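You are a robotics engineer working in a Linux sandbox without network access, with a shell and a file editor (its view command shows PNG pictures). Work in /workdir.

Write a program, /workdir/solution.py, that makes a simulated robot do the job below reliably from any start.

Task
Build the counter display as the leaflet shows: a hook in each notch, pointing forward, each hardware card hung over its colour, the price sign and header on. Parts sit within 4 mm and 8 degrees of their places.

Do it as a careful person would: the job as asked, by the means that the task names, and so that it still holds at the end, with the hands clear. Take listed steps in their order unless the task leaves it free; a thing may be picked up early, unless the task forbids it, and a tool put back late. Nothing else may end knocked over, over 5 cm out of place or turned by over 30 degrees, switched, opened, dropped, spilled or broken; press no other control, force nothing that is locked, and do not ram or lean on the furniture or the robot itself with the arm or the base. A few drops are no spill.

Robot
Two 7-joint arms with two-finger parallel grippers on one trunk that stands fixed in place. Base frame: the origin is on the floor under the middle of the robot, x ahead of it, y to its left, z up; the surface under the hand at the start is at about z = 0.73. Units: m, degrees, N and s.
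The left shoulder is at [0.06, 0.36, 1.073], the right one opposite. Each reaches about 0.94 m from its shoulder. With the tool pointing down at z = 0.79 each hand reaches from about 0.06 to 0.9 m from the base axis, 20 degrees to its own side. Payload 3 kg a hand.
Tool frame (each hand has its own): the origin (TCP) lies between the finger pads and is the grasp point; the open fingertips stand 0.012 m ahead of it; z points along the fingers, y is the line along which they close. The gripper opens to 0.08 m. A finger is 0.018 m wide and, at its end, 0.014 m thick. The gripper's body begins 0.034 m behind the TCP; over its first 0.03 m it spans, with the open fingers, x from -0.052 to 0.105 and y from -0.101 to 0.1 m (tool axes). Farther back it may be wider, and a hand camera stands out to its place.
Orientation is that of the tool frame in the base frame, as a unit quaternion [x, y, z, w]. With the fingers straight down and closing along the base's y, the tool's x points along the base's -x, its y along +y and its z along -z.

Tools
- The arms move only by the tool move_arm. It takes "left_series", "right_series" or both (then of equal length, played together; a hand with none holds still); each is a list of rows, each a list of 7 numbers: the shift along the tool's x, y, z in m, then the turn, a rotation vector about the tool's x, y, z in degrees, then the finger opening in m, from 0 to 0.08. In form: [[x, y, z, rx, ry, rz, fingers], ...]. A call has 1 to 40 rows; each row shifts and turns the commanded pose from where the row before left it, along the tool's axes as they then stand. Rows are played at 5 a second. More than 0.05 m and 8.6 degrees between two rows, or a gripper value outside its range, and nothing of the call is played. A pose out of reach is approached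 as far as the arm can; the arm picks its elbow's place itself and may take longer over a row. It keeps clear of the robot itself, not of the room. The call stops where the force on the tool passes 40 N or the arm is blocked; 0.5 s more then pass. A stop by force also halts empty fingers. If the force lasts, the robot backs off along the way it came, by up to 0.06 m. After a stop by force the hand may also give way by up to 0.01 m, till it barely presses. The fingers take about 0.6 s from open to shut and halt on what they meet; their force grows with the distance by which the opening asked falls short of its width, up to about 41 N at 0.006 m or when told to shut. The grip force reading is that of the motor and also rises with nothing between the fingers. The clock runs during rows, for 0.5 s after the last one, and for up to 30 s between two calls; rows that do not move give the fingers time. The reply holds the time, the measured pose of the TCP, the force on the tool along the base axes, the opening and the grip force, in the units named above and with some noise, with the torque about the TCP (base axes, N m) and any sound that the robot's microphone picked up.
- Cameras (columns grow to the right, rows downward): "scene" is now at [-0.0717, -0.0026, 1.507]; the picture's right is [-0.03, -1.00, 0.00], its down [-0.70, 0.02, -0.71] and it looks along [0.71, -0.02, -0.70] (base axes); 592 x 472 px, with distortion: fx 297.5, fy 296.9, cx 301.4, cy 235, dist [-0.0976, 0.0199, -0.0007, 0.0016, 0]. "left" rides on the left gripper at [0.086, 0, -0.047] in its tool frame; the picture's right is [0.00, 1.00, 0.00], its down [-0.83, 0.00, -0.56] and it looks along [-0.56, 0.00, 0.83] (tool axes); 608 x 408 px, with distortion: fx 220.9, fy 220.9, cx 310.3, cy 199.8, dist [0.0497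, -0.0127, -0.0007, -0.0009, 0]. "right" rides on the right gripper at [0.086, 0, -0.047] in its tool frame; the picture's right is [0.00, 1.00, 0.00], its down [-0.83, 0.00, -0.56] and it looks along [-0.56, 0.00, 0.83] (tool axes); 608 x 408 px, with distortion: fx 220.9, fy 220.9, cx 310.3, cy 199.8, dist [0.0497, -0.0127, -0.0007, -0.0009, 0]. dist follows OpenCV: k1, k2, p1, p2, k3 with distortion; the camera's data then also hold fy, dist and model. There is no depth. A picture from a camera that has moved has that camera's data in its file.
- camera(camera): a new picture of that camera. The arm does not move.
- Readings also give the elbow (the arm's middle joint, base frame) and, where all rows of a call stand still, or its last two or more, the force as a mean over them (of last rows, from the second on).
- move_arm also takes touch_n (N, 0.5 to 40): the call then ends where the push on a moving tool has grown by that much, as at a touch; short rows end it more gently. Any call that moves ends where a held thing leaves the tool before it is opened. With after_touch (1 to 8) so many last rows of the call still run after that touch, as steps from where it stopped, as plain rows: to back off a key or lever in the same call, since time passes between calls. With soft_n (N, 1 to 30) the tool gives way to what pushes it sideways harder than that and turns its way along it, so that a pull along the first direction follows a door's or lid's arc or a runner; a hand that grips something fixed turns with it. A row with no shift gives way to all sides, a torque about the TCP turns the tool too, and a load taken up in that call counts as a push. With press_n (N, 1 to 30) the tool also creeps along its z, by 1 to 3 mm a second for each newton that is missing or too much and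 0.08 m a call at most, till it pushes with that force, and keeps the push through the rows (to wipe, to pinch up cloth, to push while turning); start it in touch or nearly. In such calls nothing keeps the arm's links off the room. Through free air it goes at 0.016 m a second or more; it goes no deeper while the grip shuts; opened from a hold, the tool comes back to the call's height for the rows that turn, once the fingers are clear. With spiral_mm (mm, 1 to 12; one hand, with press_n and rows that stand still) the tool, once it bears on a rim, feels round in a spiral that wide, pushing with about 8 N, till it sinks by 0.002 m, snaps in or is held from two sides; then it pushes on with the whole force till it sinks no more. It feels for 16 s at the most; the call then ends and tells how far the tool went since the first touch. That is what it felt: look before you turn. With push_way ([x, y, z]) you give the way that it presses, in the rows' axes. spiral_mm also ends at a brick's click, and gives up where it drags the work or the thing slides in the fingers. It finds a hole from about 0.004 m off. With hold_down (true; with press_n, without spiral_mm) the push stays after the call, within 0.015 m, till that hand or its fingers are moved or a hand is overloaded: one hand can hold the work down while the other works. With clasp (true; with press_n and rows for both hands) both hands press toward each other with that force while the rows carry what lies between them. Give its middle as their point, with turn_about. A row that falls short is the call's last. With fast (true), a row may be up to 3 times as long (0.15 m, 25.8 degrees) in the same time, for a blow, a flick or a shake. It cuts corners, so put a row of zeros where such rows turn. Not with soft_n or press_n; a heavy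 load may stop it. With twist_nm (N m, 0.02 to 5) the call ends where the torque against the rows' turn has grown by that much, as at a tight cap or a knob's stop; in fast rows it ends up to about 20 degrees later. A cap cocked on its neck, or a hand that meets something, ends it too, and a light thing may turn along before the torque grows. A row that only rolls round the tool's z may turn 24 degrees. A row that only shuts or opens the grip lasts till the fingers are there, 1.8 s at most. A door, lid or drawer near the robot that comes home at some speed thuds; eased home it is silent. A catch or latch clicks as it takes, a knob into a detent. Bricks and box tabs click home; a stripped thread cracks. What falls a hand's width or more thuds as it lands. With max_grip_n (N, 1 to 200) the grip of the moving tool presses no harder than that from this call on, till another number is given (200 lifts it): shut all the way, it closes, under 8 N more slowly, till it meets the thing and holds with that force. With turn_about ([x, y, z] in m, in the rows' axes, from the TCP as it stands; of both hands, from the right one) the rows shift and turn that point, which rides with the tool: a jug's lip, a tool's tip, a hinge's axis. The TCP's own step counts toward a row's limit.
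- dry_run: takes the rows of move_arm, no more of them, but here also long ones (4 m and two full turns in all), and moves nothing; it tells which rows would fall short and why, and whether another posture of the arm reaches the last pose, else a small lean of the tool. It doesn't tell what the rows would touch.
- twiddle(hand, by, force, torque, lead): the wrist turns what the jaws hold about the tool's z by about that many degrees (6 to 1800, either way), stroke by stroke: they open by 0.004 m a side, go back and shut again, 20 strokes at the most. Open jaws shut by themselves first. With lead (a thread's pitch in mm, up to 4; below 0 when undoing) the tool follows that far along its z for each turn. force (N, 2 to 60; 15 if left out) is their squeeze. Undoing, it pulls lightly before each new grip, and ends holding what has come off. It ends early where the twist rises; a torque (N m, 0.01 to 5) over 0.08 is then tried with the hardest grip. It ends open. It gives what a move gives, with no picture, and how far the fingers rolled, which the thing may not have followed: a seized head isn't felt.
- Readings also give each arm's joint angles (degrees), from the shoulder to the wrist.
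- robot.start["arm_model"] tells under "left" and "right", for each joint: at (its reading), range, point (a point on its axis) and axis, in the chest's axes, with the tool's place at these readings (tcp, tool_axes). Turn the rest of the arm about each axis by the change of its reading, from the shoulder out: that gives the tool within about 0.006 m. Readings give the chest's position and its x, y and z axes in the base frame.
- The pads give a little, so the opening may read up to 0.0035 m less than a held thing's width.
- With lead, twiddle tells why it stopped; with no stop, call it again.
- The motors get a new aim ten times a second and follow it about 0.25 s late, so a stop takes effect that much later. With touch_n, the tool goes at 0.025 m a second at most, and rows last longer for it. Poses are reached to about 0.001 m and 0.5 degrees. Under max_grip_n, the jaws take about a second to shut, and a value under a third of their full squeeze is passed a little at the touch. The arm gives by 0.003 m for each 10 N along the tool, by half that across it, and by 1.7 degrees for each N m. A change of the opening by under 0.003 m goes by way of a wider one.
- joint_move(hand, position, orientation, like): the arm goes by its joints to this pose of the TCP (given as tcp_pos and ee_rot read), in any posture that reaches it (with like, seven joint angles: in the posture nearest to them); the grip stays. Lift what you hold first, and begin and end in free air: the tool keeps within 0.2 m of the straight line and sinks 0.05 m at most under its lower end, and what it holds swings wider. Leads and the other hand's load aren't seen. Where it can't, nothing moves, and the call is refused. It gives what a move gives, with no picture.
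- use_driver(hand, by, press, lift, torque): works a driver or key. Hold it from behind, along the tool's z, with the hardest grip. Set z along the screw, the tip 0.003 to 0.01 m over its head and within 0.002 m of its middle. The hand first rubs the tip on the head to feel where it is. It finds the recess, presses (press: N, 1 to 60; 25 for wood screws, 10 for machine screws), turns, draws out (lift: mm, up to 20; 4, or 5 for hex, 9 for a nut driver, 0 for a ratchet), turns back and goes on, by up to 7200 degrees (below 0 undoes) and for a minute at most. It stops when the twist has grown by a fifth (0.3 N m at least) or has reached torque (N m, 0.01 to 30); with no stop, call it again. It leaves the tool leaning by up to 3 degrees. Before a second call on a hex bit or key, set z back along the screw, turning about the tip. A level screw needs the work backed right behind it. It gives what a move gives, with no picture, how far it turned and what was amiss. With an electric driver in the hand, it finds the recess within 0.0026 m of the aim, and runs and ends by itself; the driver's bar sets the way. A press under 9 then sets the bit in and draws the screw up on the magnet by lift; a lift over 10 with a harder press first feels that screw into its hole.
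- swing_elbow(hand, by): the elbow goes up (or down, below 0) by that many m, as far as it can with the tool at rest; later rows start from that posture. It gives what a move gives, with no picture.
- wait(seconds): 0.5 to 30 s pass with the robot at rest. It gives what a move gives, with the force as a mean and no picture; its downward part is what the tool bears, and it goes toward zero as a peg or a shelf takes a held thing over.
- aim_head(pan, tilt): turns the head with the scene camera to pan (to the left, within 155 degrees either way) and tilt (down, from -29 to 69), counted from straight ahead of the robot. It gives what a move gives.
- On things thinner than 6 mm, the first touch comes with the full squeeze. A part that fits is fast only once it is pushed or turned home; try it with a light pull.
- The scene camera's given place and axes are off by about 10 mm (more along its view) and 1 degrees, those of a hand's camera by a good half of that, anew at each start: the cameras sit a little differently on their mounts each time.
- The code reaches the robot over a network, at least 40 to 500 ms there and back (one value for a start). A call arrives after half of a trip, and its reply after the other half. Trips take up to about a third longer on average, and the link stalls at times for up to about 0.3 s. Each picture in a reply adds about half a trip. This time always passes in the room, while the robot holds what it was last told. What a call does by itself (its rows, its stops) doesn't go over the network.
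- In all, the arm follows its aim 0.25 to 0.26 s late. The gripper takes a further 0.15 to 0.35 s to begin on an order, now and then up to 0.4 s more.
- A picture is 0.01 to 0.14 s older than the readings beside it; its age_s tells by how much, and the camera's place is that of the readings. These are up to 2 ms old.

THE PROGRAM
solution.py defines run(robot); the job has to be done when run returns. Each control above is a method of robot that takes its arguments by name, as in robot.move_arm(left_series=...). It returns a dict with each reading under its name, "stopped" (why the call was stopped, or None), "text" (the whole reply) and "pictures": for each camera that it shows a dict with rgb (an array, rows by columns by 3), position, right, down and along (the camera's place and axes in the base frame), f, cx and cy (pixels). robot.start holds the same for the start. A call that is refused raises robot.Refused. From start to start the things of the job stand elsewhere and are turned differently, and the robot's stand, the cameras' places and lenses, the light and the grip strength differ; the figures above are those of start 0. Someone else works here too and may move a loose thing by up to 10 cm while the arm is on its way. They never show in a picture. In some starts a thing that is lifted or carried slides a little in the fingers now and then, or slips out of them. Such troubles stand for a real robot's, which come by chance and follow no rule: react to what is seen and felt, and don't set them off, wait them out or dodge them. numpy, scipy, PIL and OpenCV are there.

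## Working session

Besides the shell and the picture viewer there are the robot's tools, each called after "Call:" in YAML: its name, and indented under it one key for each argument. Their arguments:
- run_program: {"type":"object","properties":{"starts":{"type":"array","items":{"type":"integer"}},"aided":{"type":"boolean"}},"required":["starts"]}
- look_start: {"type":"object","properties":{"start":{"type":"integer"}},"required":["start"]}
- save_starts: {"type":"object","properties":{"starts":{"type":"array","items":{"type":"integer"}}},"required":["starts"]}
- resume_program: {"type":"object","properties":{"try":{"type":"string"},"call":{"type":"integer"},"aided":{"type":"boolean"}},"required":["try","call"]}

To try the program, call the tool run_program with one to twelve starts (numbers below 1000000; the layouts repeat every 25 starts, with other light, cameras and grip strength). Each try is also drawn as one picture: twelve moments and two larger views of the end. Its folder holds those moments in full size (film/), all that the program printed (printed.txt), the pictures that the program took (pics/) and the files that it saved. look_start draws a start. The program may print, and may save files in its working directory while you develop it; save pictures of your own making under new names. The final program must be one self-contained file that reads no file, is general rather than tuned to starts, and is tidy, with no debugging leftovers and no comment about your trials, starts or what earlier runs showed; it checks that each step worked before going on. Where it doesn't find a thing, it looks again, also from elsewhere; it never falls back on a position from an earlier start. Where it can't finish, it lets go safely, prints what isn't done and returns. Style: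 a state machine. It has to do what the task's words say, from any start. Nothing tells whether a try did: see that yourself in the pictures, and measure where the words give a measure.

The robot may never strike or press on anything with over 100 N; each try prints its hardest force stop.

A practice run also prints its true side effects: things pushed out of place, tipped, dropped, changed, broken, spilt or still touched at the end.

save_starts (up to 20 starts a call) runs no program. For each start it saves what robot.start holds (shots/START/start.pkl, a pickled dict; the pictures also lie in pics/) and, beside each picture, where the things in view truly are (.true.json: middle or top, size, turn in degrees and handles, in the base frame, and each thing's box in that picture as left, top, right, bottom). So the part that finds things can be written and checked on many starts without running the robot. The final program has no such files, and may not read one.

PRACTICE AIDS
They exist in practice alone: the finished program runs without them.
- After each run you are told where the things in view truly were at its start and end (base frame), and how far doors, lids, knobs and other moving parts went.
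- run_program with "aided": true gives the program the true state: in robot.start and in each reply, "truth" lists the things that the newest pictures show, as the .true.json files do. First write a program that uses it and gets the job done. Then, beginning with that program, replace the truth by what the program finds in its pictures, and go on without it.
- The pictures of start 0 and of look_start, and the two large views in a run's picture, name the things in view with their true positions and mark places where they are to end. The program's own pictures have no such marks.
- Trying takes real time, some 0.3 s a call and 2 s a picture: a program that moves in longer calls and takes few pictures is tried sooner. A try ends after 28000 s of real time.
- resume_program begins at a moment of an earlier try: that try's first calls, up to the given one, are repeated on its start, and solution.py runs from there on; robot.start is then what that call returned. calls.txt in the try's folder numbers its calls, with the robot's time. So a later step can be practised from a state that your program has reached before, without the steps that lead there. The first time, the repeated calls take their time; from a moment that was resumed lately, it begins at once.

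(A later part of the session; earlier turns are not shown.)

```bash
cd /workdir && cat src/a_geom.py src/b_kin.py src/c_shape.py
```

```text
import enum
import functools
import itertools

import cv2
import numpy as np
from scipy.spatial.transform import Rotation

X, Y, Z = np.eye(3)


# ---------------------------------------------------------------- rigid motions

def unit(v):
    v = np.asarray(v, float)
    return v / np.maximum(np.linalg.norm(v, axis=-1, keepdims=True), 1e-12)


def pose(position=(0, 0, 0), rotation=None):
    T = np.eye(4)
    T[:3, 3] = position
    if rotation is not None:
        T[:3, :3] = rotation
    return T


def shift(x=0.0, y=0.0, z=0.0):
    return pose((x, y, z))


def turn(axis, degrees):
    return pose(rotation=Rotation.from_rotvec(unit(axis) * np.radians(degrees)).as_matrix())


def twist(v):
    """Pose from a shift and a rotation vector."""
    return pose(v[:3], Rotation.from_rotvec(v[3:]).as_matrix())


def untwist(T):
    return np.r_[T[:3, 3], Rotation.from_matrix(T[:3, :3]).as_rotvec()]


def inv(T):
    out = np.zeros_like(T)
    out[..., :3, :3] = np.swapaxes(T[..., :3, :3], -1, -2)
    out[..., :3, 3] = -np.einsum("...ij,...j->...i", out[..., :3, :3], T[..., :3, 3])
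    out[..., 3, 3] = 1
    return out


def apply(T, points):
    return np.asarray(points) @ T[:3, :3].T + T[:3, 3]


def moved(T, offset):
    """The pose shifted along the base axes."""
    out = T.copy()
    out[..., :3, 3] += offset
    return out


def gap(A, B):
    """Distance (m) and angle (degrees) between two poses."""
    cosine = (np.trace(A[:3, :3].T @ B[:3, :3]) - 1) / 2
    return float(np.linalg.norm(A[:3, 3] - B[:3, 3])), float(np.degrees(np.arccos(np.clip(cosine, -1, 1))))


def between(A, B, share):
    rotation = Rotation.from_matrix(A[:3, :3].T @ B[:3, :3]).as_rotvec()
    return pose(A[:3, 3] + share * (B[:3, 3] - A[:3, 3]),
                A[:3, :3] @ Rotation.from_rotvec(rotation * share).as_matrix())


def angle(a, b):
    return float(np.degrees(np.arccos(np.clip(unit(a) @ unit(b), -1, 1))))


def frame(position, z, x):
    """Pose with the given z axis whose x axis is as near as possible to x."""
    z = unit(z)
    x = unit(np.asarray(x, float) - z * (z @ x))
    return pose(position, np.column_stack([x, np.cross(z, x), z]))


def cross(a, b):
    return np.stack([a[..., 1] * b[..., 2] - a[..., 2] * b[..., 1],
                     a[..., 2] * b[..., 0] - a[..., 0] * b[..., 2],
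                     a[..., 0] * b[..., 1] - a[..., 1] * b[..., 0]], -1)


def rotation_vectors(R):
    """Rotation vectors of a stack of rotation matrices."""
    v = 0.5 * np.stack([R[:, 2, 1] - R[:, 1, 2], R[:, 0, 2] - R[:, 2, 0], R[:, 1, 0] - R[:, 0, 1]], -1)
    sine = np.linalg.norm(v, axis=1)
    cosine = (np.trace(R, axis1=1, axis2=2) - 1) / 2
    return v * (np.arctan2(sine, cosine) / np.maximum(sine, 1e-9))[:, None]


# ---------------------------------------------------------------- arm kinematics

class Chain:
    """Kinematics of one arm; every method takes a stack of postures (radians)."""

    def __init__(self, model, chest):
        axes, points = [], []
        T = chest
        for axis, point, at in zip(model["axis"], model["point"], model["at"]):
            axes.append(T[:3, :3] @ unit(axis))
            points.append(apply(T, point))
            T = T @ pose(point) @ turn(axis, -at) @ pose(-np.array(point))
        self.axes, self.points = np.array(axes), np.array(points)
        self.home = T @ pose(model["tcp"], Rotation.from_matrix(np.array(model["tool_axes"]).T).as_matrix())
        self.low, self.high = np.radians(model["range"]).T
        self.shoulder = self.points[1]
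        self.skew = np.array([np.cross(np.eye(3), a) for a in self.axes])
        self.skew2 = self.skew @ self.skew
        self.inward = np.sign(self.axes[0, 2])
        elbow, wrist = self.points[[3, 5]]
        balls = [(4, elbow + share * (wrist - elbow) + side * self.axes[5], 0.062)
                 for share in (0, 0.25, 0.5, 0.75, 1) for side in ((-0.06, 0, 0.06) if share > 0.4 else (0,))]
        back = apply(self.home, (0, 0, -0.207))
        balls += [(5, back + out * self.home[:3, 2], 0.052) for out in (-0.03, 0.01, 0.05)]
        self.ball_links, self.ball_points, self.ball_radii = map(np.array, zip(*balls))

    def links(self, Q):
        """Displacement of each link from the zero posture."""
        R = np.eye(3) + np.sin(Q)[..., None, None] * self.skew + (1 - np.cos(Q))[..., None, None] * self.skew2
        T = np.zeros(Q.shape + (4, 4))
        T[..., :3, :3] = R
        T[..., :3, 3] = self.points - np.einsum("nkij,kj->nki", R, self.points)
        T[..., 3, 3] = 1
        for k in range(1, 7):
            T[:, k] = T[:, k - 1] @ T[:, k]
        return T

    def tool(self, Q):
        return self.links(Q)[:, 6] @ self.home

    def balls(self, Q):
        """Centres of the balls that cover the forearm and the wrist."""
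        L = self.links(Q)[:, self.ball_links]
        return np.einsum("nkij,kj->nki", L[..., :3, :3], self.ball_points) + L[..., :3, 3]

    def strain(self, Q):
        """Grows as joints near their stops, the arm straightens or the elbow sinks."""
        near = np.degrees(np.minimum(Q - self.low, self.high - Q))
        near[:, 3] -= 20
        elbow = self.balls(Q)[:, 0, 2] - self.shoulder[2]
        return (np.maximum(1 - near / 30, 0) ** 2).sum(1) + np.maximum(0.08 - elbow, 0) * 3 + 0.1 * np.abs(Q[:, 2])

    def ease(self, targets):
        """A quick guess at how well the arm reaches tool poses: 0 at best, minus infinity if too far."""
        along_tool = targets[..., :3, 2]
        arm = targets[..., :3, 3] - 0.207 * along_tool - self.shoulder
        ahead = (arm * along_tool).sum(-1)
        length = np.linalg.norm(arm, axis=-1)
        stretch = np.hypot(ahead, np.sqrt(np.maximum(length ** 2 - ahead ** 2, 0)) - 0.088)
        ease = (-np.maximum(stretch - 0.66, 0) * 10 - np.maximum(-ahead / length - 0.1, 0) * 2
                - np.maximum(along_tool[..., 2] + 0.3, 0))
        return np.where((stretch < 0.717) & (ahead > -0.75 * length), ease, -np.inf)

    def seeds(self, targets):
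        """Several elbow-up postures to start from for each target: (targets, seeds, joints)."""
        way = targets[:, :3, 3] - 0.2 * targets[:, :3, 2] - self.shoulder
        Q = np.tile(np.radians([[0, 35, 0, 90, roll, 45, -45] for roll in (0, -65, 65, -135, 135)]), (len(targets), 1, 1))
        Q[..., 0] = self.inward * np.arctan2(way[:, 1], way[:, 0])[:, None]
        spins = np.radians(np.arange(-195, 110, 30))
        trials = np.repeat(Q[:, :, None], len(spins), 2)
        trials[..., 6] = spins
        R = self.tool(trials.reshape(-1, 7))[:, :3, :3].reshape(*trials.shape[:3], 3, 3)
        Q[..., 6] = spins[np.einsum("nskij,nij->nsk", R, targets[:, :3, :3]).argmax(2)]
        return Q

    def solve(self, targets, seeds, rounds=40):
        """Postures near the seeds that reach the targets, and which of them do."""
        Q = np.array(seeds, float)
        targets = np.broadcast_to(targets, (len(Q), 4, 4))
        low, high = self.low + np.radians(5), self.high - np.radians(5)
        low[3], high[5] = np.radians((35, 125))
        lever = 0.25
        live = np.arange(len(Q))
        reached = np.zeros(len(Q), bool)
        for _ in range(rounds):
            q = Q[live] = np.clip(Q[live], low, high)
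            L = self.links(q)
            T = L[:, 6] @ self.home
            spin = rotation_vectors(targets[live, :3, :3] @ T[:, :3, :3].transpose(0, 2, 1))
            error = np.hstack([targets[live, :3, 3] - T[:, :3, 3], lever * spin])
            size = np.linalg.norm(error, axis=1)
            reached[live] = size < 2e-4
            going = size >= 2e-4
            if not going.any():
                break
            live, q, L, T, error, size = (a[going] for a in (live, q, L, T, error, size))
            axes = np.einsum("nkij,kj->nki", L[..., :3, :3], self.axes)
            points = np.einsum("nkij,kj->nki", L[..., :3, :3], self.points) + L[..., :3, 3]
            J = np.concatenate([cross(axes, T[:, None, :3, 3] - points), lever * axes], 2)
            damping = (1e-5 + 0.05 * size ** 2)[:, None, None] * np.eye(6)
            free = np.ones_like(q)
            for _ in range(2):
                W = J * free[..., None]
                step = (W @ np.linalg.solve(W.transpose(0, 2, 1) @ W + damping, error[..., None]))[..., 0]
                free = free * ~(((q <= low) & (step < 0)) | ((q >= high) & (step > 0)))
            Q[live] = q + step * np.minimum(1, 0.5 / np.maximum(np.abs(step).max(1, keepdims=True), 1e-9))
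        return Q, reached


# ---------------------------------------------------------------- solids

def box(x, y, z):
    """Middle and half size (m) of a box given by its extents in mm; one number means plus and minus."""
    spans = np.array([(-s, s) if np.isscalar(s) else sorted(s) for s in (x, y, z)]) / 1000
    return spans.mean(1), (spans[:, 1] - spans[:, 0]) / 2


def tube(x, y, outer, inner, z):
    """The four walls of an upright rectangular tube; half sizes in mm."""
    (ox, oy), (ix, iy) = outer, inner
    return [box((x + s * ix, x + s * ox), (y - oy, y + oy), z) for s in (-1, 1)] + \
           [box((x - ox, x + ox), (y + s * iy, y + s * oy), z) for s in (-1, 1)]


def outline(x, y, z):
    """The four sides of a level rectangle; extents in mm."""
    corners = np.array([(x[0], y[0], z), (x[1], y[0], z), (x[1], y[1], z), (x[0], y[1], z)]) / 1000
    return list(zip(corners, np.roll(corners, 1, 0)))


def along(a, b, spacing):
    count = max(1, round(np.linalg.norm(b - a) / spacing))
    return a + (b - a) * (np.arange(count)[:, None] + 0.5) / count


def separation(A, a, B, b):
    """Gap within each pair of boxes (poses and half sizes) along its best separating axis."""
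    R = A[:, :3, :3].transpose(0, 2, 1) @ B[:, :3, :3]
    t = np.einsum("nij,ni->nj", A[:, :3, :3], B[:, :3, 3] - A[:, :3, 3])
    S = np.abs(R)
    faces_a = np.abs(t) - a - np.einsum("nij,nj->ni", S, b)
    faces_b = np.abs(np.einsum("nij,ni->nj", R, t)) - b - np.einsum("nij,ni->nj", S, a)
    i, j = [1, 2, 0], [2, 0, 1]
    edges = (np.abs(t[:, j, None] * R[:, i] - t[:, i, None] * R[:, j])
             - a[:, i, None] * S[:, j] - a[:, j, None] * S[:, i]
             - b[:, None, i] * S[:, :, j] - b[:, None, j] * S[:, :, i])
    sine = np.sqrt(np.maximum(1 - R ** 2, 1e-9))
    edges = np.where(sine > 0.05, edges / sine, -1).reshape(-1, 9)
    return np.hstack([faces_a, faces_b, edges]).max(1)


class Boxes:
    """A set of boxes, for distances and lines of sight."""

    def __init__(self, poses=(), halves=()):
        self.poses = np.array(poses, float).reshape(-1, 4, 4)
        self.halves = np.array(halves, float).reshape(-1, 3)

    def __add__(self, other):
        return Boxes(np.concatenate([self.poses, other.poses]), np.concatenate([self.halves, other.halves]))

    def __len__(self):
        return len(self.halves)

    def only(self, which):
        return Boxes(self.poses[which], self.halves[which])

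    def grown(self, by):
        return Boxes(self.poses, self.halves + by)

    def carried(self, T):
        return Boxes(T @ self.poses, self.halves)

    def corners(self):
        signs = np.array(list(itertools.product((-1, 1), repeat=3)))
        return (signs * self.halves[:, None]) @ self.poses[:, :3, :3].transpose(0, 2, 1) + self.poses[:, None, :3, 3]

    def gaps(self, poses, other, most):
        """Least gap to the other boxes when these are carried to each of the poses, capped at `most`."""
        least = np.full(len(poses), float(most))
        if not len(poses) or not len(self) or not len(other):
            return least
        mine = (poses[:, None] @ self.poses).reshape(-1, 4, 4)
        halves = np.tile(self.halves, (len(poses), 1))
        extent = np.einsum("nij,nj->ni", np.abs(mine[:, :3, :3]), halves) + most
        low, high = mine[:, :3, 3] - extent, mine[:, :3, 3] + extent
        corners = other.corners()
        their_low, their_high = corners.min(1), corners.max(1)
        near = np.flatnonzero(((their_low < high.max(0)) & (their_high > low.min(0))).all(1))
        close = np.ones((len(mine), len(near)), bool)
        for k in range(3):
            close &= (low[:, k, None] < their_high[near, k]) & (high[:, k, None] > their_low[near, k])
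        n, m = np.nonzero(close)
        np.minimum.at(least, n // len(self), separation(mine[n], halves[n], other.poses[near[m]], other.halves[near[m]]))
        return least

    def local(self, points):
        """Each point in the frame of each box: (points, boxes, 3)."""
        R = self.poses[:, :3, :3]
        flat = points @ R.transpose(1, 0, 2).reshape(3, -1)
        return flat.reshape(len(points), -1, 3) - np.einsum("bi,bij->bj", self.poses[:, :3, 3], R)

    def distances(self, points):
        """Signed distance of each point from each box."""
        d = np.abs(self.local(points)) - self.halves
        out = np.maximum(d, 0)
        deepest = np.maximum(np.maximum(d[..., 0], d[..., 1]), d[..., 2])
        return np.sqrt(np.einsum("pbi,pbi->pb", out, out)) + np.minimum(deepest, 0)

    def distance(self, points):
        return self.distances(points).min(1) if len(self) else np.ones(len(points))

    def hide(self, points, eye):
        """Which points lie behind a box as seen from the eye."""
        if not len(self) or not len(points):
            return np.zeros(len(points), bool)
        start = self.local(points)
        way = self.local(eye[None]) - start
        way[np.abs(way) < 1e-9] = 1e-9
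        a, b = (-self.halves - start) / way, (self.halves - start) / way
        enter, leave = np.minimum(a, b).max(2), np.maximum(a, b).min(2)
        return ((enter < leave) & (leave > 0) & (enter < 1)).any(1)


def boxes_of(*boxes):
    return Boxes([pose(middle) for middle, _ in boxes], [half for _, half in boxes])


class Shape:
    """A rigid thing made of boxes and round rods, with printed lines on it.

    It holds points on its edges (with their tangents) and on its skin (with their normals)."""

    def __init__(self, boxes, lines=(), rods=(), clear=(), spacing=0.003, skin=0.004):
        self.opaque = boxes_of(*boxes)
        self.solid = self.opaque + boxes_of(*clear)
        self.rods = [(np.array(a) / 1000, np.array(b) / 1000, r / 1000) for a, b, r in rods]
        for a, b, r in self.rods:
            self.solid += Boxes([frame((a + b) / 2, b - a, Y)], [(r, r, np.linalg.norm(b - a) / 2)])
        edges = [self.box_edges(m, h, spacing) for m, h in boxes]
        edges = np.concatenate(edges) if edges else np.zeros((0, 7))
        edges = [edges[np.unique(np.round(edges / 1e-4), axis=0, return_index=True)[1]]]
        rims = [(a, b, s * r) for a, b, r in self.rods for s in (-1, 1)]
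        for a, b, r in [(a, b, 0) for a, b in lines] + rims:
            points = along(a, b, min(spacing, 0.003))
            edges.append(np.c_[points, np.tile(unit(b - a), (len(points), 1)), np.full(len(points), r)])
        edges = np.concatenate(edges)
        self.points, self.tangents, self.radii = edges[:, :3], edges[:, 3:6], edges[:, 6]
        self.skin, self.normals, self.areas = self.faces(skin)
        corners = self.solid.corners().reshape(-1, 3)
        self.low, self.high = corners.min(0), corners.max(0)
        self.middle = (self.low + self.high) / 2

    def box_edges(self, middle, half, spacing):
        """Points on those edges of one box that are also edges of the whole."""
        found = []
        for k in range(3):
            t, u, v = np.roll(np.eye(3), -k, 0)
            for su, sv in itertools.product((-1, 1), repeat=2):
                corner = middle + half * (su * u + sv * v)
                points = along(corner - half * t, corner + half * t, spacing)
                filled = sum(self.opaque.distance(points + 5e-5 * (a * u + b * v)) < 1e-9
                             for a, b in itertools.product((-1, 1), repeat=2))
                points = points[filled % 2 == 1]
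                found.append(np.c_[points, np.tile(t, (len(points), 1)), np.zeros(len(points))])
        return np.concatenate(found)

    def faces(self, spacing):
        found = []
        for T, half in zip(self.solid.poses, self.solid.halves):
            for k, sign in itertools.product(range(3), (-1, 1)):
                n, u, v = np.roll(np.eye(3), -k, 0)
                us, vs = along(-half * u, half * u, spacing), along(-half * v, half * v, spacing)
                points = apply(T, (us[:, None] + vs).reshape(-1, 3) + sign * half * n)
                normal = T[:3, :3] @ (sign * n)
                area = 4 * (half @ u) * (half @ v) / len(points)
                points = points[self.solid.distance(points + 1e-4 * normal) > 0]
                found.append(np.c_[points, np.tile(normal, (len(points), 1)), np.full(len(points), area)])
        found = np.concatenate(found)
        return found[:, :3], found[:, 3:6], found[:, 6]
```

```bash
cd /workdir && cat src/d_kit.py src/e_view.py src/f_world.py
```

```text
# ---------------------------------------------------------------- the hand and the kit (sizes in mm)

FINGER_SPARE = 0.004
STANDOFF = 0.06


def hand_boxes(opening, sweep=0.0, margin=0.0):
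    """Fingers, palm and wrist in the tool frame, drawn back by `sweep`; `margin` pads all but the fingers."""
    steps = (((0, 14.6), (-6, 12.5)), ((5, 20), (-14, -1)), ((9, 26), (-26, -11)), ((10, 27), (-42, -20)))
    fingers = boxes_of(*[box(9 + (z[1] < -5), side * (500 * opening + np.array(y)), z)
                         for side in (-1, 1) for y, z in steps])
    body = boxes_of(box(19, 101, (-50, -35)), box(24, 103, (-105, -46)), box((-53, -20), 20, (-80, -36)),
                    box((76, 114), 17, (-84, -42)), box((20, 95), 10, (-108, -70)), box(44, 100, (-150, -104)))
    hand = fingers + body.grown(margin)
    return Boxes(moved(hand.poses, -Z * sweep / 2), hand.halves + Z * sweep / 2)


class Grips:
    """Ways to hold a part: poses of the tool in the part's frame, the widths held and their merits."""

    def __init__(self, poses, widths, merits):
        self.poses, self.widths, self.merits = poses, widths, merits

    def __len__(self):
        return len(self.widths)

    def only(self, which):
        return Grips(self.poses[which], self.widths[which], self.merits[which])

    def gaps(self, T, obstacles, most, sweep=STANDOFF):
        """Room that the open hand has on its way to or from each grip on a part at T."""
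        room = np.zeros(len(self))
        for width in np.unique(self.widths):
            these = self.widths == width
            hand = hand_boxes(min(width + 2 * FINGER_SPARE, 0.08), sweep, 0.004)
            room[these] = hand.gaps(T @ self.poses[these], obstacles, most)
        return room


class Kind:
    """A kind of part.

    holds: (point, closing axis, width, merit) of the places where the fingers may take it
    twins: the motions that leave it looking the same
    rest: how it stands on a level surface when it is set aside, if it can be
    """

    def __init__(self, name, shape, holds, twins, rest=None):
        self.name, self.shape, self.holds, self.rest = name, shape, holds, rest
        self.twins = [np.eye(4)] + twins
        self.length = (shape.high - shape.low).max()

    def grips(self):
        pad = np.array([(x, 0, z) for x in np.linspace(-8, 8, 13) for z in np.linspace(-5, 11, 13)]) / 1000
        found = []
        for point, axis, width, merit in self.holds:
            point, width = np.array(point) / 1000, width / 1000
            facing = frame(point, np.roll(axis, 1), np.roll(axis, 2))
            poses = np.array([facing @ turn(Y, degrees) @ shift(z=depth) for degrees in range(0, 360, 15)
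                              for depth in np.arange(-16, 2, 1.2) / 1000])
            touched = np.einsum("nij,pj->npi", poses[:, :3, :3], pad + Y * (width / 2 - 4e-4)) + poses[:, None, :3, 3]
            touched = (self.shape.solid.distance(touched.reshape(-1, 3)) < 0).reshape(len(poses), -1)
            count = touched.sum(1)
            centre = touched @ pad / np.maximum(count, 1)[:, None]
            spread = np.sqrt(np.maximum(touched @ (pad ** 2).sum(1) / np.maximum(count, 1) - (centre ** 2).sum(1), 0))
            bite = np.where(touched, 0.012 - pad[:, 2], 0).max(1)
            merits = merit + spread / 0.006 + np.minimum(bite, 0.012) / 0.012
            free = ((count >= 4) & (spread > 0.002) & (bite > 0.003)
                    & (hand_boxes(width + 0.001, 0, 0.004).gaps(poses, self.shape.solid, 0.001) > 3e-4))
            found += [(T @ turn(Z, roll), width, m) for T, m in zip(poses[free], merits[free]) for roll in (0, 180)]
        grips = Grips(*map(np.array, zip(*found)))
        return grips.only(grips.gaps(np.eye(4), self.shape.solid, 0.001) > 3e-4)


def ring(x, z, radius):
    """A circle round an axis along x, as twelve lines."""
    turns = np.linspace(0, 2 * np.pi, 13)
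    points = np.c_[np.full(13, x), radius * np.cos(turns), z + radius * np.sin(turns)] / 1000
    return list(zip(points[:-1], points[1:]))


HALF_TURN = [turn(Z, 180)]
POST_Y = (-150, 150)
NOTCH_Y = (-102, -34, 34, 102)

POST = Kind("post", Shape([box(9, 9, (0, 146)), box(6, 6, (146, 188)), box(4.7, 4.7, (188, 191))]),
            [((0, 0, z), axis, 18, -abs(z - 95) / 300) for z in (25, 70, 100, 130) for axis in (X, Y)]
            + [((0, 0, 172), axis, 12, -0.4) for axis in (X, Y)],
            [turn(Z, degrees) for degrees in (90, 180, 270)])

PRICE = Kind("price sign", Shape([box(2, 35, (0, 42))]),
             [((0, y, 32), X, 4, -abs(y) / 100) for y in (-20, 0, 20)] + [((0, 0, z), Y, 70, -0.3) for z in (18, 31)],
             HALF_TURN)

CROSSBAR = Kind("crossbar", Shape([box(7, 138, (0, 20))]
                                  + [wall for y in POST_Y for wall in tube(0, y, (12, 12), (6.5, 6.5), (0, 20))]
                                  + [box(7, (y + s * 10, y + s * 13), (20, 24)) for y in NOTCH_Y for s in (-1, 1)]),
                [((0, y, 11), X, 14, -abs(y) / 250) for y in (-118, -68, -34, 0, 34, 68, 118)]
                + [((0, y, 11), X, 24, -0.8) for y in POST_Y]
                + [((0, y, 10), Z, 20, -0.2 - abs(y) / 250) for y in (-68, 0, 68)],
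                HALF_TURN, np.eye(4))

HEADER = Kind("header", Shape([box(3, 138, (17, 66))] + [box(12, (y - 12, y + 12), (0, 30)) for y in POST_Y]),
              [((0, y, 54), X, 6, -abs(y) / 250) for y in (-110, -70, -35, 0, 35, 70, 110)]
              + [((0, y, 41.5), Z, 49, -0.2 - abs(y) / 250) for y in (-70, 0, 70)],
              HALF_TURN, np.eye(4))

HOOK = Kind("hook", Shape([box(10.3, 8, (21.8, 24.6)), box((7.6, 10.3), 8, (0, 21.8)), box((-10.3, -7.6), 8, (0, 21.8))],
                          rods=[((-10.3, 0, 3.3), (-59, 0, 3.3), 1.6), ((-59, 0, 3.3), (-68, 0, 8.8), 1.6)],
                          spacing=0.002, skin=0.003),
            [((0, 0, 17), Y, 16, 0), ((0, 0, 15), X, 20.6, 0)], [], np.eye(4))

CARD = Kind("card", Shape([box(1, 23, 46)], clear=[box(7, 16, (-34, 10))],
                          lines=[line for x in (-1.1, 1.1) for line in ring(x, 32, 5.3)]
                          + [(np.array([x, -23, z]) / 1000, np.array([x, 23, z]) / 1000)
                             for x in (-1.1, 1.1) for z in (14, 23)]),
            [((0, 0, z), Y, 46, 0) for z in (-34, -14, 6)] + [((x, 0, -12), Y, 32, 0) for x in (-4, 4)]
            + [((x, y, -12), Z, 44, -0.1) for x in (-4, 4) for y in (-8, 8)],
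            HALF_TURN, shift(z=0.007) @ turn(Y, -90))

PATCH_X, PLINTH_TOP, SOCKET_X, SLOT_X = 55.5, 16, 85.5, 23.3
PATCHES = {"red": 102, "yellow": 34, "blue": -34, "green": -102}

PLINTH = Shape([box((7.5, 116.5), 169.5, (0, PLINTH_TOP))]
               + [wall for y in POST_Y for wall in tube(SOCKET_X, y, (14.3, 14.3), (11.3, 11.3), (PLINTH_TOP, 52))]
               + tube(SLOT_X, 0, (6.6, 40), (2.8, 36.5), (PLINTH_TOP, 24.6)),
               lines=[line for y in PATCHES.values()
                      for line in outline((PATCH_X - 11.4, PATCH_X + 11.4), (y - 21.4, y + 21.4), PLINTH_TOP + 0.11)],
               spacing=0.004, skin=0.01)

BOARD = boxes_of(box(170, 440, (-10, 0)))
HOLDERS = boxes_of(*[wall for y in (240, 320) for wall in tube(100, y, (17.7, 17.7), (11, 11), (0, 22.4))],
                   *[box((x - 5.5, x + 5.5), (y - 29, y + 29), (0, 10.5)) for x in (-12, 84) for y in (-255, -345)],
                   *tube(-100, -300, (6, 41), (3, 37), (0, 10.3)),
                   *[box((-85, -35), (y - 5, y + 5), (0, 8)) for y in (-68, 68)])
TABLE = boxes_of(box((-235, 600), 900, (-60, -10)))
LEAFLET = boxes_of(box((235, 400), 260, (-10, 270)))

# ---------------------------------------------------------------- pictures and edge fitting

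class View:
    """One picture with its camera; `lens` holds the correction of the camera's given place."""

    def __init__(self, picture, lens, blockers=Boxes()):
        self.rgb = np.ascontiguousarray(picture["rgb"][..., :3])
        self.height, self.width = self.rgb.shape[:2]
        self.focus = np.array([picture["f"], picture.get("fy", picture["f"])])
        self.centre = np.array([picture["cx"], picture["cy"]])
        self.dist = np.array(picture.get("dist", np.zeros(5)), float)
        axes = np.column_stack([picture["right"], picture["down"], picture["along"]])
        self.given = pose(picture["position"], Rotation.from_matrix(axes).as_matrix())
        self.lens, self.blockers = lens, blockers
        self.tone = np.sqrt(cv2.GaussianBlur(self.rgb.astype(np.float32), (0, 0), 0.5) + 4)

    @property
    def camera(self):
        return self.given @ self.lens.correction

    @property
    def eye(self):
        return self.camera[:3, 3]

    def project(self, points):
        """Pixels of points in the base frame, and which of them fall inside the picture."""
        C = self.camera
        local = (points - C[:3, 3]) @ C[:3, :3]
        depth = np.maximum(local[..., 2], 1e-3)
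        x, y = local[..., 0] / depth, local[..., 1] / depth
        k1, k2, p1, p2, k3 = self.dist
        r2 = np.minimum(x * x + y * y, 3.5)
        radial = 1 + r2 * (k1 + r2 * (k2 + r2 * k3))
        u = (x * radial + 2 * p1 * x * y + p2 * (r2 + 2 * x * x)) * self.focus[0] + self.centre[0]
        v = (y * radial + 2 * p2 * x * y + p1 * (r2 + 2 * y * y)) * self.focus[1] + self.centre[1]
        inside = (local[..., 2] > 0.015) & (u > 2) & (v > 2) & (u < self.width - 3) & (v < self.height - 3)
        return np.stack([u, v], -1), inside

    def rays(self, pixels):
        matrix = np.array([[self.focus[0], 0, self.centre[0]], [0, self.focus[1], self.centre[1]], [0, 0, 1]])
        flat = cv2.undistortPoints(np.asarray(pixels, float).reshape(-1, 1, 2), matrix, self.dist)[:, 0]
        return unit(np.c_[flat, np.ones(len(flat))] @ self.camera[:3, :3].T)

    def on_level(self, pixels, z):
        rays = self.rays(pixels)
        return self.eye + rays * ((z - self.eye[2]) / np.minimum(rays[:, 2], -1e-3))[:, None]

    def seen_edges(self, shape, T, blockers):
        """Points on the edges of a placed shape that this view shows, with their tangents."""
        points, tangents = apply(T, shape.points), shape.tangents @ T[:3, :3].T
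        across = cross(tangents, unit(points - self.eye))
        points = points + unit(across) * shape.radii[:, None]
        keep = self.project(points)[1] & (np.linalg.norm(across, axis=1) > 0.3)
        points, tangents = points[keep], tangents[keep]
        hidden = (shape.opaque.carried(T).grown(-1e-4) + self.blockers + blockers).hide(points, self.eye)
        return points[~hidden], tangents[~hidden]

    def match(self, points, tangents, reach):
        """Search across each projected edge for a step in colour, up to `reach` pixels away.

        Gives the step's offset (pixels), its strength, and the offset's change with the point's place."""
        pixels = self.project(points)[0]
        slopes = np.stack([(self.project(points + 1e-5 * e)[0] - pixels) / 1e-5 for e in np.eye(3)], -1)
        way = unit(np.einsum("nij,nj->ni", slopes, tangents))
        normal = np.c_[-way[:, 1], way[:, 0]]
        steps = np.arange(-np.ceil(2 * reach) - 3, np.ceil(2 * reach) + 4) / 2
        profile = 0
        for side in (-1, 0, 1):
            at = (pixels[:, None] + side * way[:, None] + steps[:, None] * normal[:, None]).astype(np.float32)
            profile = profile + cv2.remap(self.tone, at, None, cv2.INTER_CUBIC, borderMode=cv2.BORDER_REPLICATE) / 3
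        change = np.linalg.norm(profile[:, 2:] - profile[:, :-2], axis=2)
        left, mid, right = change[:, :-2], change[:, 1:-1], change[:, 2:]
        steps = steps[2:-2]
        merit = np.where((mid >= left) & (mid > right), mid, 0) * np.exp(-(steps / reach) ** 2)
        best = (np.arange(len(points)), merit.argmax(1))
        left, mid, right = left[best], mid[best], right[best]
        offset = steps[best[1]] + 0.25 * np.clip((right - left) / np.maximum(2 * mid - left - right, 1e-6), -1, 1)
        return offset, np.where(merit[best] > 0, mid, 0), np.einsum("ni,nij->nj", normal, slopes)


class Lens:
    """How a camera truly sits, relative to the place that its pictures give."""

    def __init__(self):
        self.correction = np.eye(4)


def edge_weights(offset, strength, reach):
    return strength ** 2 / (strength ** 2 + 0.8 ** 2) / (1 + (offset / (0.3 * reach)) ** 2)



# ---------------------------------------------------------------- what is known of the table

class Trouble(Exception):
    """A step did not go as planned."""


class Dropped(Trouble):
    """The held part has left the fingers."""


class Part:
    def __init__(self, kind, colour=None):
        self.kind, self.shape, self.colour = kind, kind.shape, colour
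        self.name = f"{colour} {kind.name}" if colour else kind.name
        self.pose = None
        self.place = None

    @property
    def solid(self):
        return self.shape.solid.carried(self.pose)

    @property
    def middle(self):
        return apply(self.pose, self.shape.middle)


class World:
    """The board's pose and the parts; a part's pose is None while it is not known."""

    def __init__(self):
        self.board = shift(0.725, -0.08, 0.74)
        self.parts = ([Part(kind) for kind in (POST, POST, PRICE, CROSSBAR, HEADER, HOOK, HOOK, HOOK, HOOK)]
                      + [Part(CARD, colour) for colour in PATCHES])

    def of_kind(self, kind):
        return [part for part in self.parts if part.kind is kind]

    def ground(self):
        return (TABLE + BOARD).carried(self.board)

    def things(self, *without):
        """All that stands on the board and the table."""
        boxes = (HOLDERS + PLINTH.solid + LEAFLET).carried(self.board)
        for part in self.parts:
            if part.pose is not None and part not in without:
                boxes += part.solid
        return boxes

    def obstacles(self, *without):
        return self.ground() + self.things(*without)
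```

```bash
cd /workdir && cat src/g_arm.py src/h_plan.py
```

```text
# ---------------------------------------------------------------- moving the arms

class Rig:
    """The robot with its latest readings."""

    def __init__(self, robot, world):
        self.robot, self.world, self.readings = robot, world, robot.start
        self.arms = [Arm(self, "left"), Arm(self, "right")]
        self.arms[0].other, self.arms[1].other = self.arms[::-1]

    def ask(self, control, **arguments):
        """Run one control and tell why it stopped early, if it did."""
        try:
            self.readings = getattr(self.robot, control)(**arguments)
        except self.robot.Refused as refusal:
            raise Trouble(f"{control} was refused: {refusal}") from None
        return self.readings["stopped"]


class Arm:
    """One arm. `aim` is the commanded pose; `grip` is the tool's pose in the frame of the held part."""

    def __init__(self, rig, side):
        self.rig, self.world, self.side, self.other = rig, rig.world, side, None
        start = rig.readings
        self.chain = Chain(start["arm_model"][side], pose(start["chest position"], np.array(start["chest axes"]).T))
        self.outward = -self.chain.inward * Y
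        self.aim, self.opening = self.pose, float(np.clip(self.width, 0, 0.08))
        self.load, self.grip, self.held_width = None, None, 0.0
        parked = frame(self.chain.shoulder + (0.36, 0, -0.02) + 0.12 * self.outward, -Z, -X)
        self.parked = self.chain.solve(parked, self.chain.seeds(parked[None])[0, :1], 100)[0][0]

    def reading(self, name):
        return self.rig.readings[f"{self.side}_{name}"]

    @property
    def pose(self):
        return pose(self.reading("tcp_pos"), Rotation.from_quat(self.reading("ee_rot")).as_matrix())

    @property
    def posture(self):
        return np.radians(self.reading("joint angles"))

    @property
    def width(self):
        return self.reading("grip_width")

    @property
    def force(self):
        return np.array(self.reading("ft_force"))

    def hand(self):
        """The hand and what it holds, in the tool frame."""
        if self.load is None:
            return hand_boxes(self.width)
        return hand_boxes(self.held_width) + self.load.shape.solid.carried(inv(self.grip))

    def links(self, posture=None):
        centres = self.chain.balls((self.posture if posture is None else posture)[None])[0]
        return Boxes([pose(c) for c in centres], np.outer(self.chain.ball_radii, np.ones(3)) * 0.9)

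    def body(self):
        return self.links() + hand_boxes(self.width).carried(self.pose)

    def link_room(self, Q, obstacles):
        centres = self.chain.balls(Q)
        return (obstacles.distance(centres.reshape(-1, 3)).reshape(len(Q), -1) - self.chain.ball_radii).min(1)

    def room(self, Q, obstacles):
        """Least gap between the arm, with its load, and the obstacles in each posture."""
        return np.minimum(self.link_room(Q, obstacles), self.hand().gaps(self.chain.tool(Q), obstacles, 0.04))

    def reach(self, paths, obstacles, start=None):
        """For each path of tool poses, the best postures to follow it with and their cost (infinite if none)."""
        if start is None:
            seeds = self.chain.seeds(paths[:, 0])
            seeds = np.concatenate([seeds, np.tile(self.posture, (len(paths), 1, 1))], 1)
        else:
            seeds = np.tile(start, (len(paths), 1, 1))
        count = seeds.shape[1]
        Q = np.repeat(seeds.reshape(-1, 1, 7), paths.shape[1], 1)
        cost = np.zeros(len(Q))
        live = np.arange(len(Q))
        for k in range(paths.shape[1]):
            if not len(live):
                break
            before = Q[live, max(k - 1, 0)]
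            Q[live, k], good = self.chain.solve(paths[live // count, k], before)
            if k or start is not None:
                good &= np.abs(Q[live, k] - before).max(1) < np.radians(50)
            room = self.link_room(Q[live, k], obstacles)
            cost[live] = np.maximum(cost[live], self.chain.strain(Q[live, k]) + np.maximum(0.03 - room, 0) * 30)
            live = live[good & (room > 0.006)]
        cost = np.where(np.isin(np.arange(len(Q)), live), cost, np.inf) + 0.1 * np.abs(Q[:, 0] - self.posture).max(1)
        best = cost.reshape(-1, count).argmin(1) + count * np.arange(len(paths))
        return Q[best], cost[best]

    def route(self, goal):
        """Postures that lead to the goal with room to spare."""
        obstacles = self.world.obstacles(self.load) + self.other.body()
        ends = np.array([self.posture, goal])
        end_poses, end_room = self.chain.tool(ends), self.room(ends, obstacles)
        targets, seeds = [], []
        for T, q in zip(end_poses, ends):
            home = unit((self.chain.shoulder - T[:3, 3]) * (1, 1, 0))
            for offset in (0.06 * Z, 0.12 * Z + 0.05 * home, 0.2 * Z + 0.12 * home, 0.03 * Z + 0.12 * home,
                           -0.08 * T[:3, 2], 0.3 * Z + 0.2 * home):
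                targets.append(moved(T, offset))
                seeds.append(q)
        vias, good = self.chain.solve(np.array(targets), seeds)
        middle = ends.mean(0) * (1, 0, 1, 0, 1, 1, 1) + np.radians([[0, a, 0, b, 0, 0, 0] for a, b in ((0, 100), (15, 85))])
        nodes = np.vstack([ends, vias[good], middle, self.parked])
        lever = np.array([0.8, 0.8, 0.5, 0.6, 0.3, 0.3, 0.2])

        @functools.cache
        def free(a, b):
            Q = np.linspace(nodes[a], nodes[b], 3 + int(np.abs(nodes[a] - nodes[b]) @ lever / 0.015))
            away = np.linalg.norm(self.chain.tool(Q)[:, None, :3, 3] - end_poses[:, :3, 3], axis=2)
            need = np.minimum((np.minimum(0.7 * end_room, end_room - 0.001) + 0.2 * away).min(1), 0.03)
            return bool((self.room(Q, obstacles) > need).all())

        lengths = np.abs(nodes[:, None] - nodes) @ lever + 0.3
        routes = [(0, *via, 1) for count in range(4) for via in itertools.permutations(range(2, len(nodes)), count)]
        for route in sorted(routes, key=lambda r: sum(lengths[a, b] for a, b in zip(r, r[1:]))):
            if all(free(a, b) for a, b in zip(route, route[1:])):
                return nodes[list(route[1:])]
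        raise Trouble(f"the {self.side} arm finds no free way")

    def travel(self, goal):
        """Go to a posture by the joints, round all that is known to stand in the way."""
        if np.abs(goal - self.posture).max() < np.radians(0.3):
            return
        for posture in self.route(goal):
            self.swing(posture)

    def swing(self, posture):
        """Move straight by the joints; where the robot will not, go by halves and in the end by rows."""
        start = self.posture
        poses = self.chain.tool(np.linspace(start, posture, 9))
        points, target = poses[:, :3, 3], poses[-1]
        bulge = np.linalg.norm(points - np.linspace(points[0], points[-1], 9), axis=1).max()
        try:
            if bulge > 0.15 or points[:, 2].min() < points[[0, -1], 2].min() - 0.035:
                raise Trouble("the way bends too much for one move")
            stopped = self.rig.ask("joint_move", hand=self.side, position=target[:3, 3].tolist(),
                                   orientation=Rotation.from_matrix(target[:3, :3]).as_quat().tolist(),
                                   like=np.degrees(posture).tolist())
        except Trouble:
            if np.abs(posture - start).max() > np.radians(30):
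                self.swing((start + posture) / 2)
                return self.swing(posture)
            stopped = self.glide(*poses[2::2])
        else:
            self.arrive(target, stopped)
        if stopped or gap(self.pose, target)[0] > 0.01:
            raise Trouble(f"the {self.side} arm was stopped on its way: {stopped}")

    def park(self):
        if np.abs(self.parked - self.posture).max() > np.radians(8):
            self.travel(self.parked)

    def arrive(self, target, stopped):
        """Keep track of the commanded pose and of the load after a move."""
        distance, degrees = gap(self.pose, target)
        self.aim = self.pose if stopped or distance > 0.004 or degrees > 2 else target
        if self.load is not None:
            self.load.pose = self.pose @ inv(self.grip)

    def glide(self, *targets, step=0.02, opening=None, **options):
        """Move the tool in straight lines through the targets; tells why it stopped early, if it did."""
        self.opening = self.opening if opening is None else float(min(opening, 0.08))
        poses = [self.aim]
        for target in targets:
            distance, degrees = gap(poses[-1], target)
            count = int(max(1, np.ceil(distance / step), np.ceil(degrees / 6)))
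            poses += [between(poses[-1], target, (k + 1) / count) for k in range(count)]
        for first in range(0, len(poses) - 1, 40):
            stretch = poses[first:first + 41]
            steps = [untwist(inv(a) @ b) for a, b in zip(stretch, stretch[1:])]
            rows = [[*v[:3].tolist(), *np.degrees(v[3:]).tolist(), self.opening] for v in steps]
            stopped = self.rig.ask("move_arm", **{f"{self.side}_series": rows}, **options)
            self.arrive(stretch[-1], stopped)
            if stopped:
                return stopped
        return None

    def settle(self, target, within=0.0003):
        """Take out what is left of the tool's lag behind a pose in free air."""
        for _ in range(3):
            distance, degrees = gap(self.pose, target)
            if distance < within and degrees < 0.25:
                break
            self.glide(self.aim @ inv(self.pose) @ target)

    def fingers(self, opening, **options):
        self.glide(self.aim, opening=opening, **options)


# ---------------------------------------------------------------- choosing grips and stations

class Site:
    """Where a part is taken from or brought to; `way` lists the offsets by which it leaves that pose."""

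    def __init__(self, T, way, kind, place=None):
        self.pose, self.way, self.kind, self.place = T, np.array(way, float).reshape(-1, 3), kind, place

    def paths(self, grips):
        """Tool poses for each grip: drawn back, at the part, then along its way out."""
        at = self.pose @ grips
        return np.stack([at @ shift(z=-STANDOFF), at] + [moved(at, offset) for offset in self.way], 1)


class Leg:
    """One arm's part of a transfer: its grip, and its postures at the source and at the destination."""

    def __init__(self, arm, grips, source, fetch, destination, bring, score):
        self.arm, self.grip, self.width = arm, grips.poses[0], float(grips.widths[0])
        self.source, self.fetch, self.destination, self.bring, self.score = source, fetch, destination, bring, score
        self.sequel = None


def distinct(grips, scores, most):
    """Indices of the best grips, with only one for each way of facing the part and place along it."""
    order = np.argsort(-scores)[:np.isfinite(scores).sum()]
    keys = np.c_[np.round(grips.poses[order, :3, :3].reshape(-1, 9) * 20), np.round(grips.poses[order, :3, 3] / 0.06)]
    return order[np.sort(np.unique(keys + 0.0, axis=0, return_index=True)[1])][:most] if len(order) else order


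class Planner:
    """Finds a grip that suits both ends of a transfer, if need be with a change of grip between."""

    def __init__(self, rig, part):
        self.rig, self.world, self.part, self.kind = rig, rig.world, part, part.kind
        self.ground, self.things = self.world.ground(), self.world.things(part)
        self.obstacles = self.ground + self.things

    def rate(self, arm, grips, site):
        """How well each grip suits a site, before the arm's postures are known."""
        scores = arm.chain.ease(site.paths(grips.poses)).min(1)
        live = np.flatnonzero(np.isfinite(scores))
        clear = grips.only(live).gaps(site.pose, self.ground, 0.002) > 0.0007
        scores[live[~clear]] = -np.inf
        live = live[clear]
        room = grips.only(live).gaps(site.pose, self.things, 0.005)
        for offset in site.way:
            for share in (0.3, 0.65, 1):
                room = np.minimum(room, grips.only(live).gaps(moved(site.pose, share * offset), self.things, 0.005, 0))
        scores[live] += np.where(room > 0.0007, (room - 0.005) * 100, -np.inf)
        return scores

    def sources(self):
        """For each arm that can take the part, or holds it: its grips, their scores, the site and postures."""
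        for arm in self.rig.arms:
            if arm.load is self.part:
                return [(arm, Grips(arm.grip[None], np.array([arm.held_width]), np.zeros(1)), np.zeros(1), None)]
        site = Site(self.part.pose, [Z * 0.05], "table")
        found = []
        for arm in self.rig.arms:
            scores = self.rate(arm, self.kind.grips, site) + self.kind.grips.merits
            good = np.isfinite(scores)
            if good.any():
                found.append((arm, self.kind.grips.only(good), scores[good], site))
        return found

    def legs(self, arm, grips, scores, source, destination, most=12):
        """The best of the rated grips for which the arm has postures at both ends, best first."""
        chosen = distinct(grips, scores, most)
        if not len(chosen):
            return []
        grips, scores = grips.only(chosen), scores[chosen]
        postures = []
        for site in (source, destination):
            Q, cost = ([None] * len(grips), 0) if site is None else arm.reach(site.paths(grips.poses), self.obstacles)
            postures.append(Q)
            scores = scores - cost
        return [Leg(arm, grips.only([k]), source, postures[0][k], destination, postures[1][k], scores[k])
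                for k in np.argsort(-scores) if np.isfinite(scores[k])]

    def direct(self, sources, sites):
        legs = [leg for arm, grips, scores, source in sources for site in sites
                for leg in self.legs(arm, grips, scores + self.rate(arm, grips, site), source, site)[:1]]
        return max(legs, key=lambda leg: leg.score, default=None)

    def feasible(self, arm, grips, scores, site):
        """Those of the rated grips that the arm has postures for, with the cost of these taken off."""
        keys = np.round(grips.poses[:, :3, :3].reshape(-1, 9) * 20) + 0.0
        family = np.unique(np.c_[keys, np.round(grips.poses[:, :3, 3] / 0.06) + 0.0], axis=0, return_inverse=True)[1].ravel()
        chosen = distinct(grips, scores, 60)
        costs = np.full(family.max() + 1, np.inf)
        if len(chosen):
            costs[family[chosen]] = arm.reach(site.paths(grips.poses[chosen]), self.obstacles)[1]
        scores = scores - costs[family]
        return grips.only(np.isfinite(scores)), scores[np.isfinite(scores)]

    def endings(self, sites):
        """For each arm and each site, the grips with which it can bring the part there."""
        found = []
        for arm, site in itertools.product(self.rig.arms, sites):
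            grips = self.kind.grips
            grips, scores = self.feasible(arm, grips, self.rate(arm, grips, site) + grips.merits, site)
            if len(grips):
                found.append((arm, grips, scores, site))
        return found

    def spots(self, rest):
        """Free places on the board to set the part down, the roomiest and nearest first."""
        shape = self.kind.shape
        poses = np.array([self.world.board @ shift(x, y) @ turn(Z, degrees) @ shift(*-apply(rest, shape.middle)[:2]) @ rest
                          for x in np.arange(-0.13, 0.06, 0.03) for y in np.arange(-0.39, 0.4, 0.03)
                          for degrees in range(0, 360, 30)])
        corners = np.einsum("nij,pj->npi", (inv(self.world.board) @ poses)[:, :3, :3], shape.solid.corners().reshape(-1, 3))
        corners += (inv(self.world.board) @ poses)[:, None, :3, 3]
        poses = poses[(np.abs(corners[..., :2]) < BOARD.halves[0, :2] - 0.008).all((1, 2))]
        hull = Boxes([pose(shape.middle)], [(shape.high - shape.low) / 2])
        room = hull.gaps(poses, self.things, 0.06)
        middles = poses[:, :3, :3] @ shape.middle + poses[:, :3, 3]
        merit = (room * 15 - 1.5 * np.abs(middles[:, 1] - self.world.board[1, 3])
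                 - np.linalg.norm(middles - self.part.middle, axis=1))
        order = np.argsort(-merit)
        return poses[order[room[order] > 0.015]], merit[order[room[order] > 0.015]]

    def by_table(self, sources, endings):
        """A first leg to a spot on the board from which the part can be taken to its place."""
        poses, merits = self.spots(self.kind.rest)
        ease = sum(np.max([(arm.chain.ease(poses[:, None] @ grips.poses[best]) + scores[best]).max(1)
                           for arm, grips, scores, _ in side for best in [distinct(grips, scores, 30)]], axis=0)
                   for side in (sources, endings))
        order = np.argsort(-(merits + ease))[:np.isfinite(ease).sum()]
        found = []
        for k in order[np.unique(np.geomspace(1, max(len(order), 1), 60).astype(int)) - 1] if len(order) else []:
            spot = Site(poses[k], [Z * 0.04], "table")
            first = self.direct(sources, [spot])
            second = first and self.direct(endings, [spot])
            if second:
                first.score += second.score + merits[k]
                found.append(first)
            if len(found) >= 5:
                break
        return max(found, key=lambda leg: leg.score, default=None)

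    def by_air(self, sources, endings):
        """A first leg to a place in the air where the other hand can take the part over."""
        turns = [Rotation.identity(), *Rotation.from_euler("z", [[90], [180], [270]], degrees=True),
                 *Rotation.random(120, random_state=1)]
        poses = np.array([pose(apply(self.world.board, (x, -self.world.board[1, 3] / 2, z)), R.as_matrix())
                          @ pose(-self.kind.shape.middle) for x, z in ((-0.08, 0.2), (-0.12, 0.3)) for R in turns])
        poses = poses[self.kind.shape.solid.gaps(poses, self.obstacles, 0.04) > 0.03]
        merits = -2 * (poses[:, :3, :3] @ self.kind.shape.middle + poses[:, :3, 3])[:, 2] + 0.2 * poses[:, 2, 2]
        options = []
        for (giver, gives, give_scores, source), (taker, takes, take_scores, site) in itertools.product(sources, endings):
            if giver is taker:
                continue
            a, b = distinct(gives, give_scores, 40), distinct(takes, take_scores, 40)
            gives, takes = gives.only(a), takes.only(b)
            room = np.array([takes.gaps(np.eye(4), hand_boxes(width + 2 * FINGER_SPARE, STANDOFF).carried(T), 0.05)
                             for T, width in zip(gives.poses, gives.widths)])
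            pair = np.where(room > 0.008, room * 15, -np.inf) + give_scores[a, None] + take_scores[b]
            total = (pair + merits[:, None, None] + giver.chain.ease(poses[:, None] @ gives.poses)[:, :, None]
                     + taker.chain.ease(poses[:, None] @ takes.poses)[:, None])
            for k, table in enumerate(total):
                i, j = np.unravel_index(table.argmax(), table.shape)
                if np.isfinite(table[i, j]):
                    options.append((table[i, j], poses[k], giver, gives.only([i]), source, taker, takes.only([j]), site))
        found = []
        for score, T, giver, give, source, taker, take, site in sorted(options, key=lambda o: -o[0])[:60]:
            meeting = Site(T, [], "air")
            first = self.legs(giver, give, self.rate(giver, give, meeting), source, meeting)
            second = first and self.legs(taker, take, self.rate(taker, take, meeting), meeting, site)
            if second and taker.link_room(second[0].fetch, giver.links(first[0].bring[1])).min() > 0.04:
                first[0].score += second[0].score + score
                first[0].sequel = second[0]
                found.append(first[0])
            if len(found) >= 6:
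                break
        return max(found, key=lambda leg: leg.score, default=None)

    def plan(self, sites):
        sources = self.sources()
        if not sources:
            return None
        leg = self.direct(sources, sites)
        if leg:
            return leg
        sources = [(arm, *(self.feasible(arm, grips, scores, site) if site else (grips, scores)), site)
                   for arm, grips, scores, site in sources]
        sources = [source for source in sources if len(source[1])]
        endings = self.endings(sites)
        if not sources or not endings:
            return None
        return (self.kind.rest is not None and self.by_table(sources, endings)) or self.by_air(sources, endings)
```

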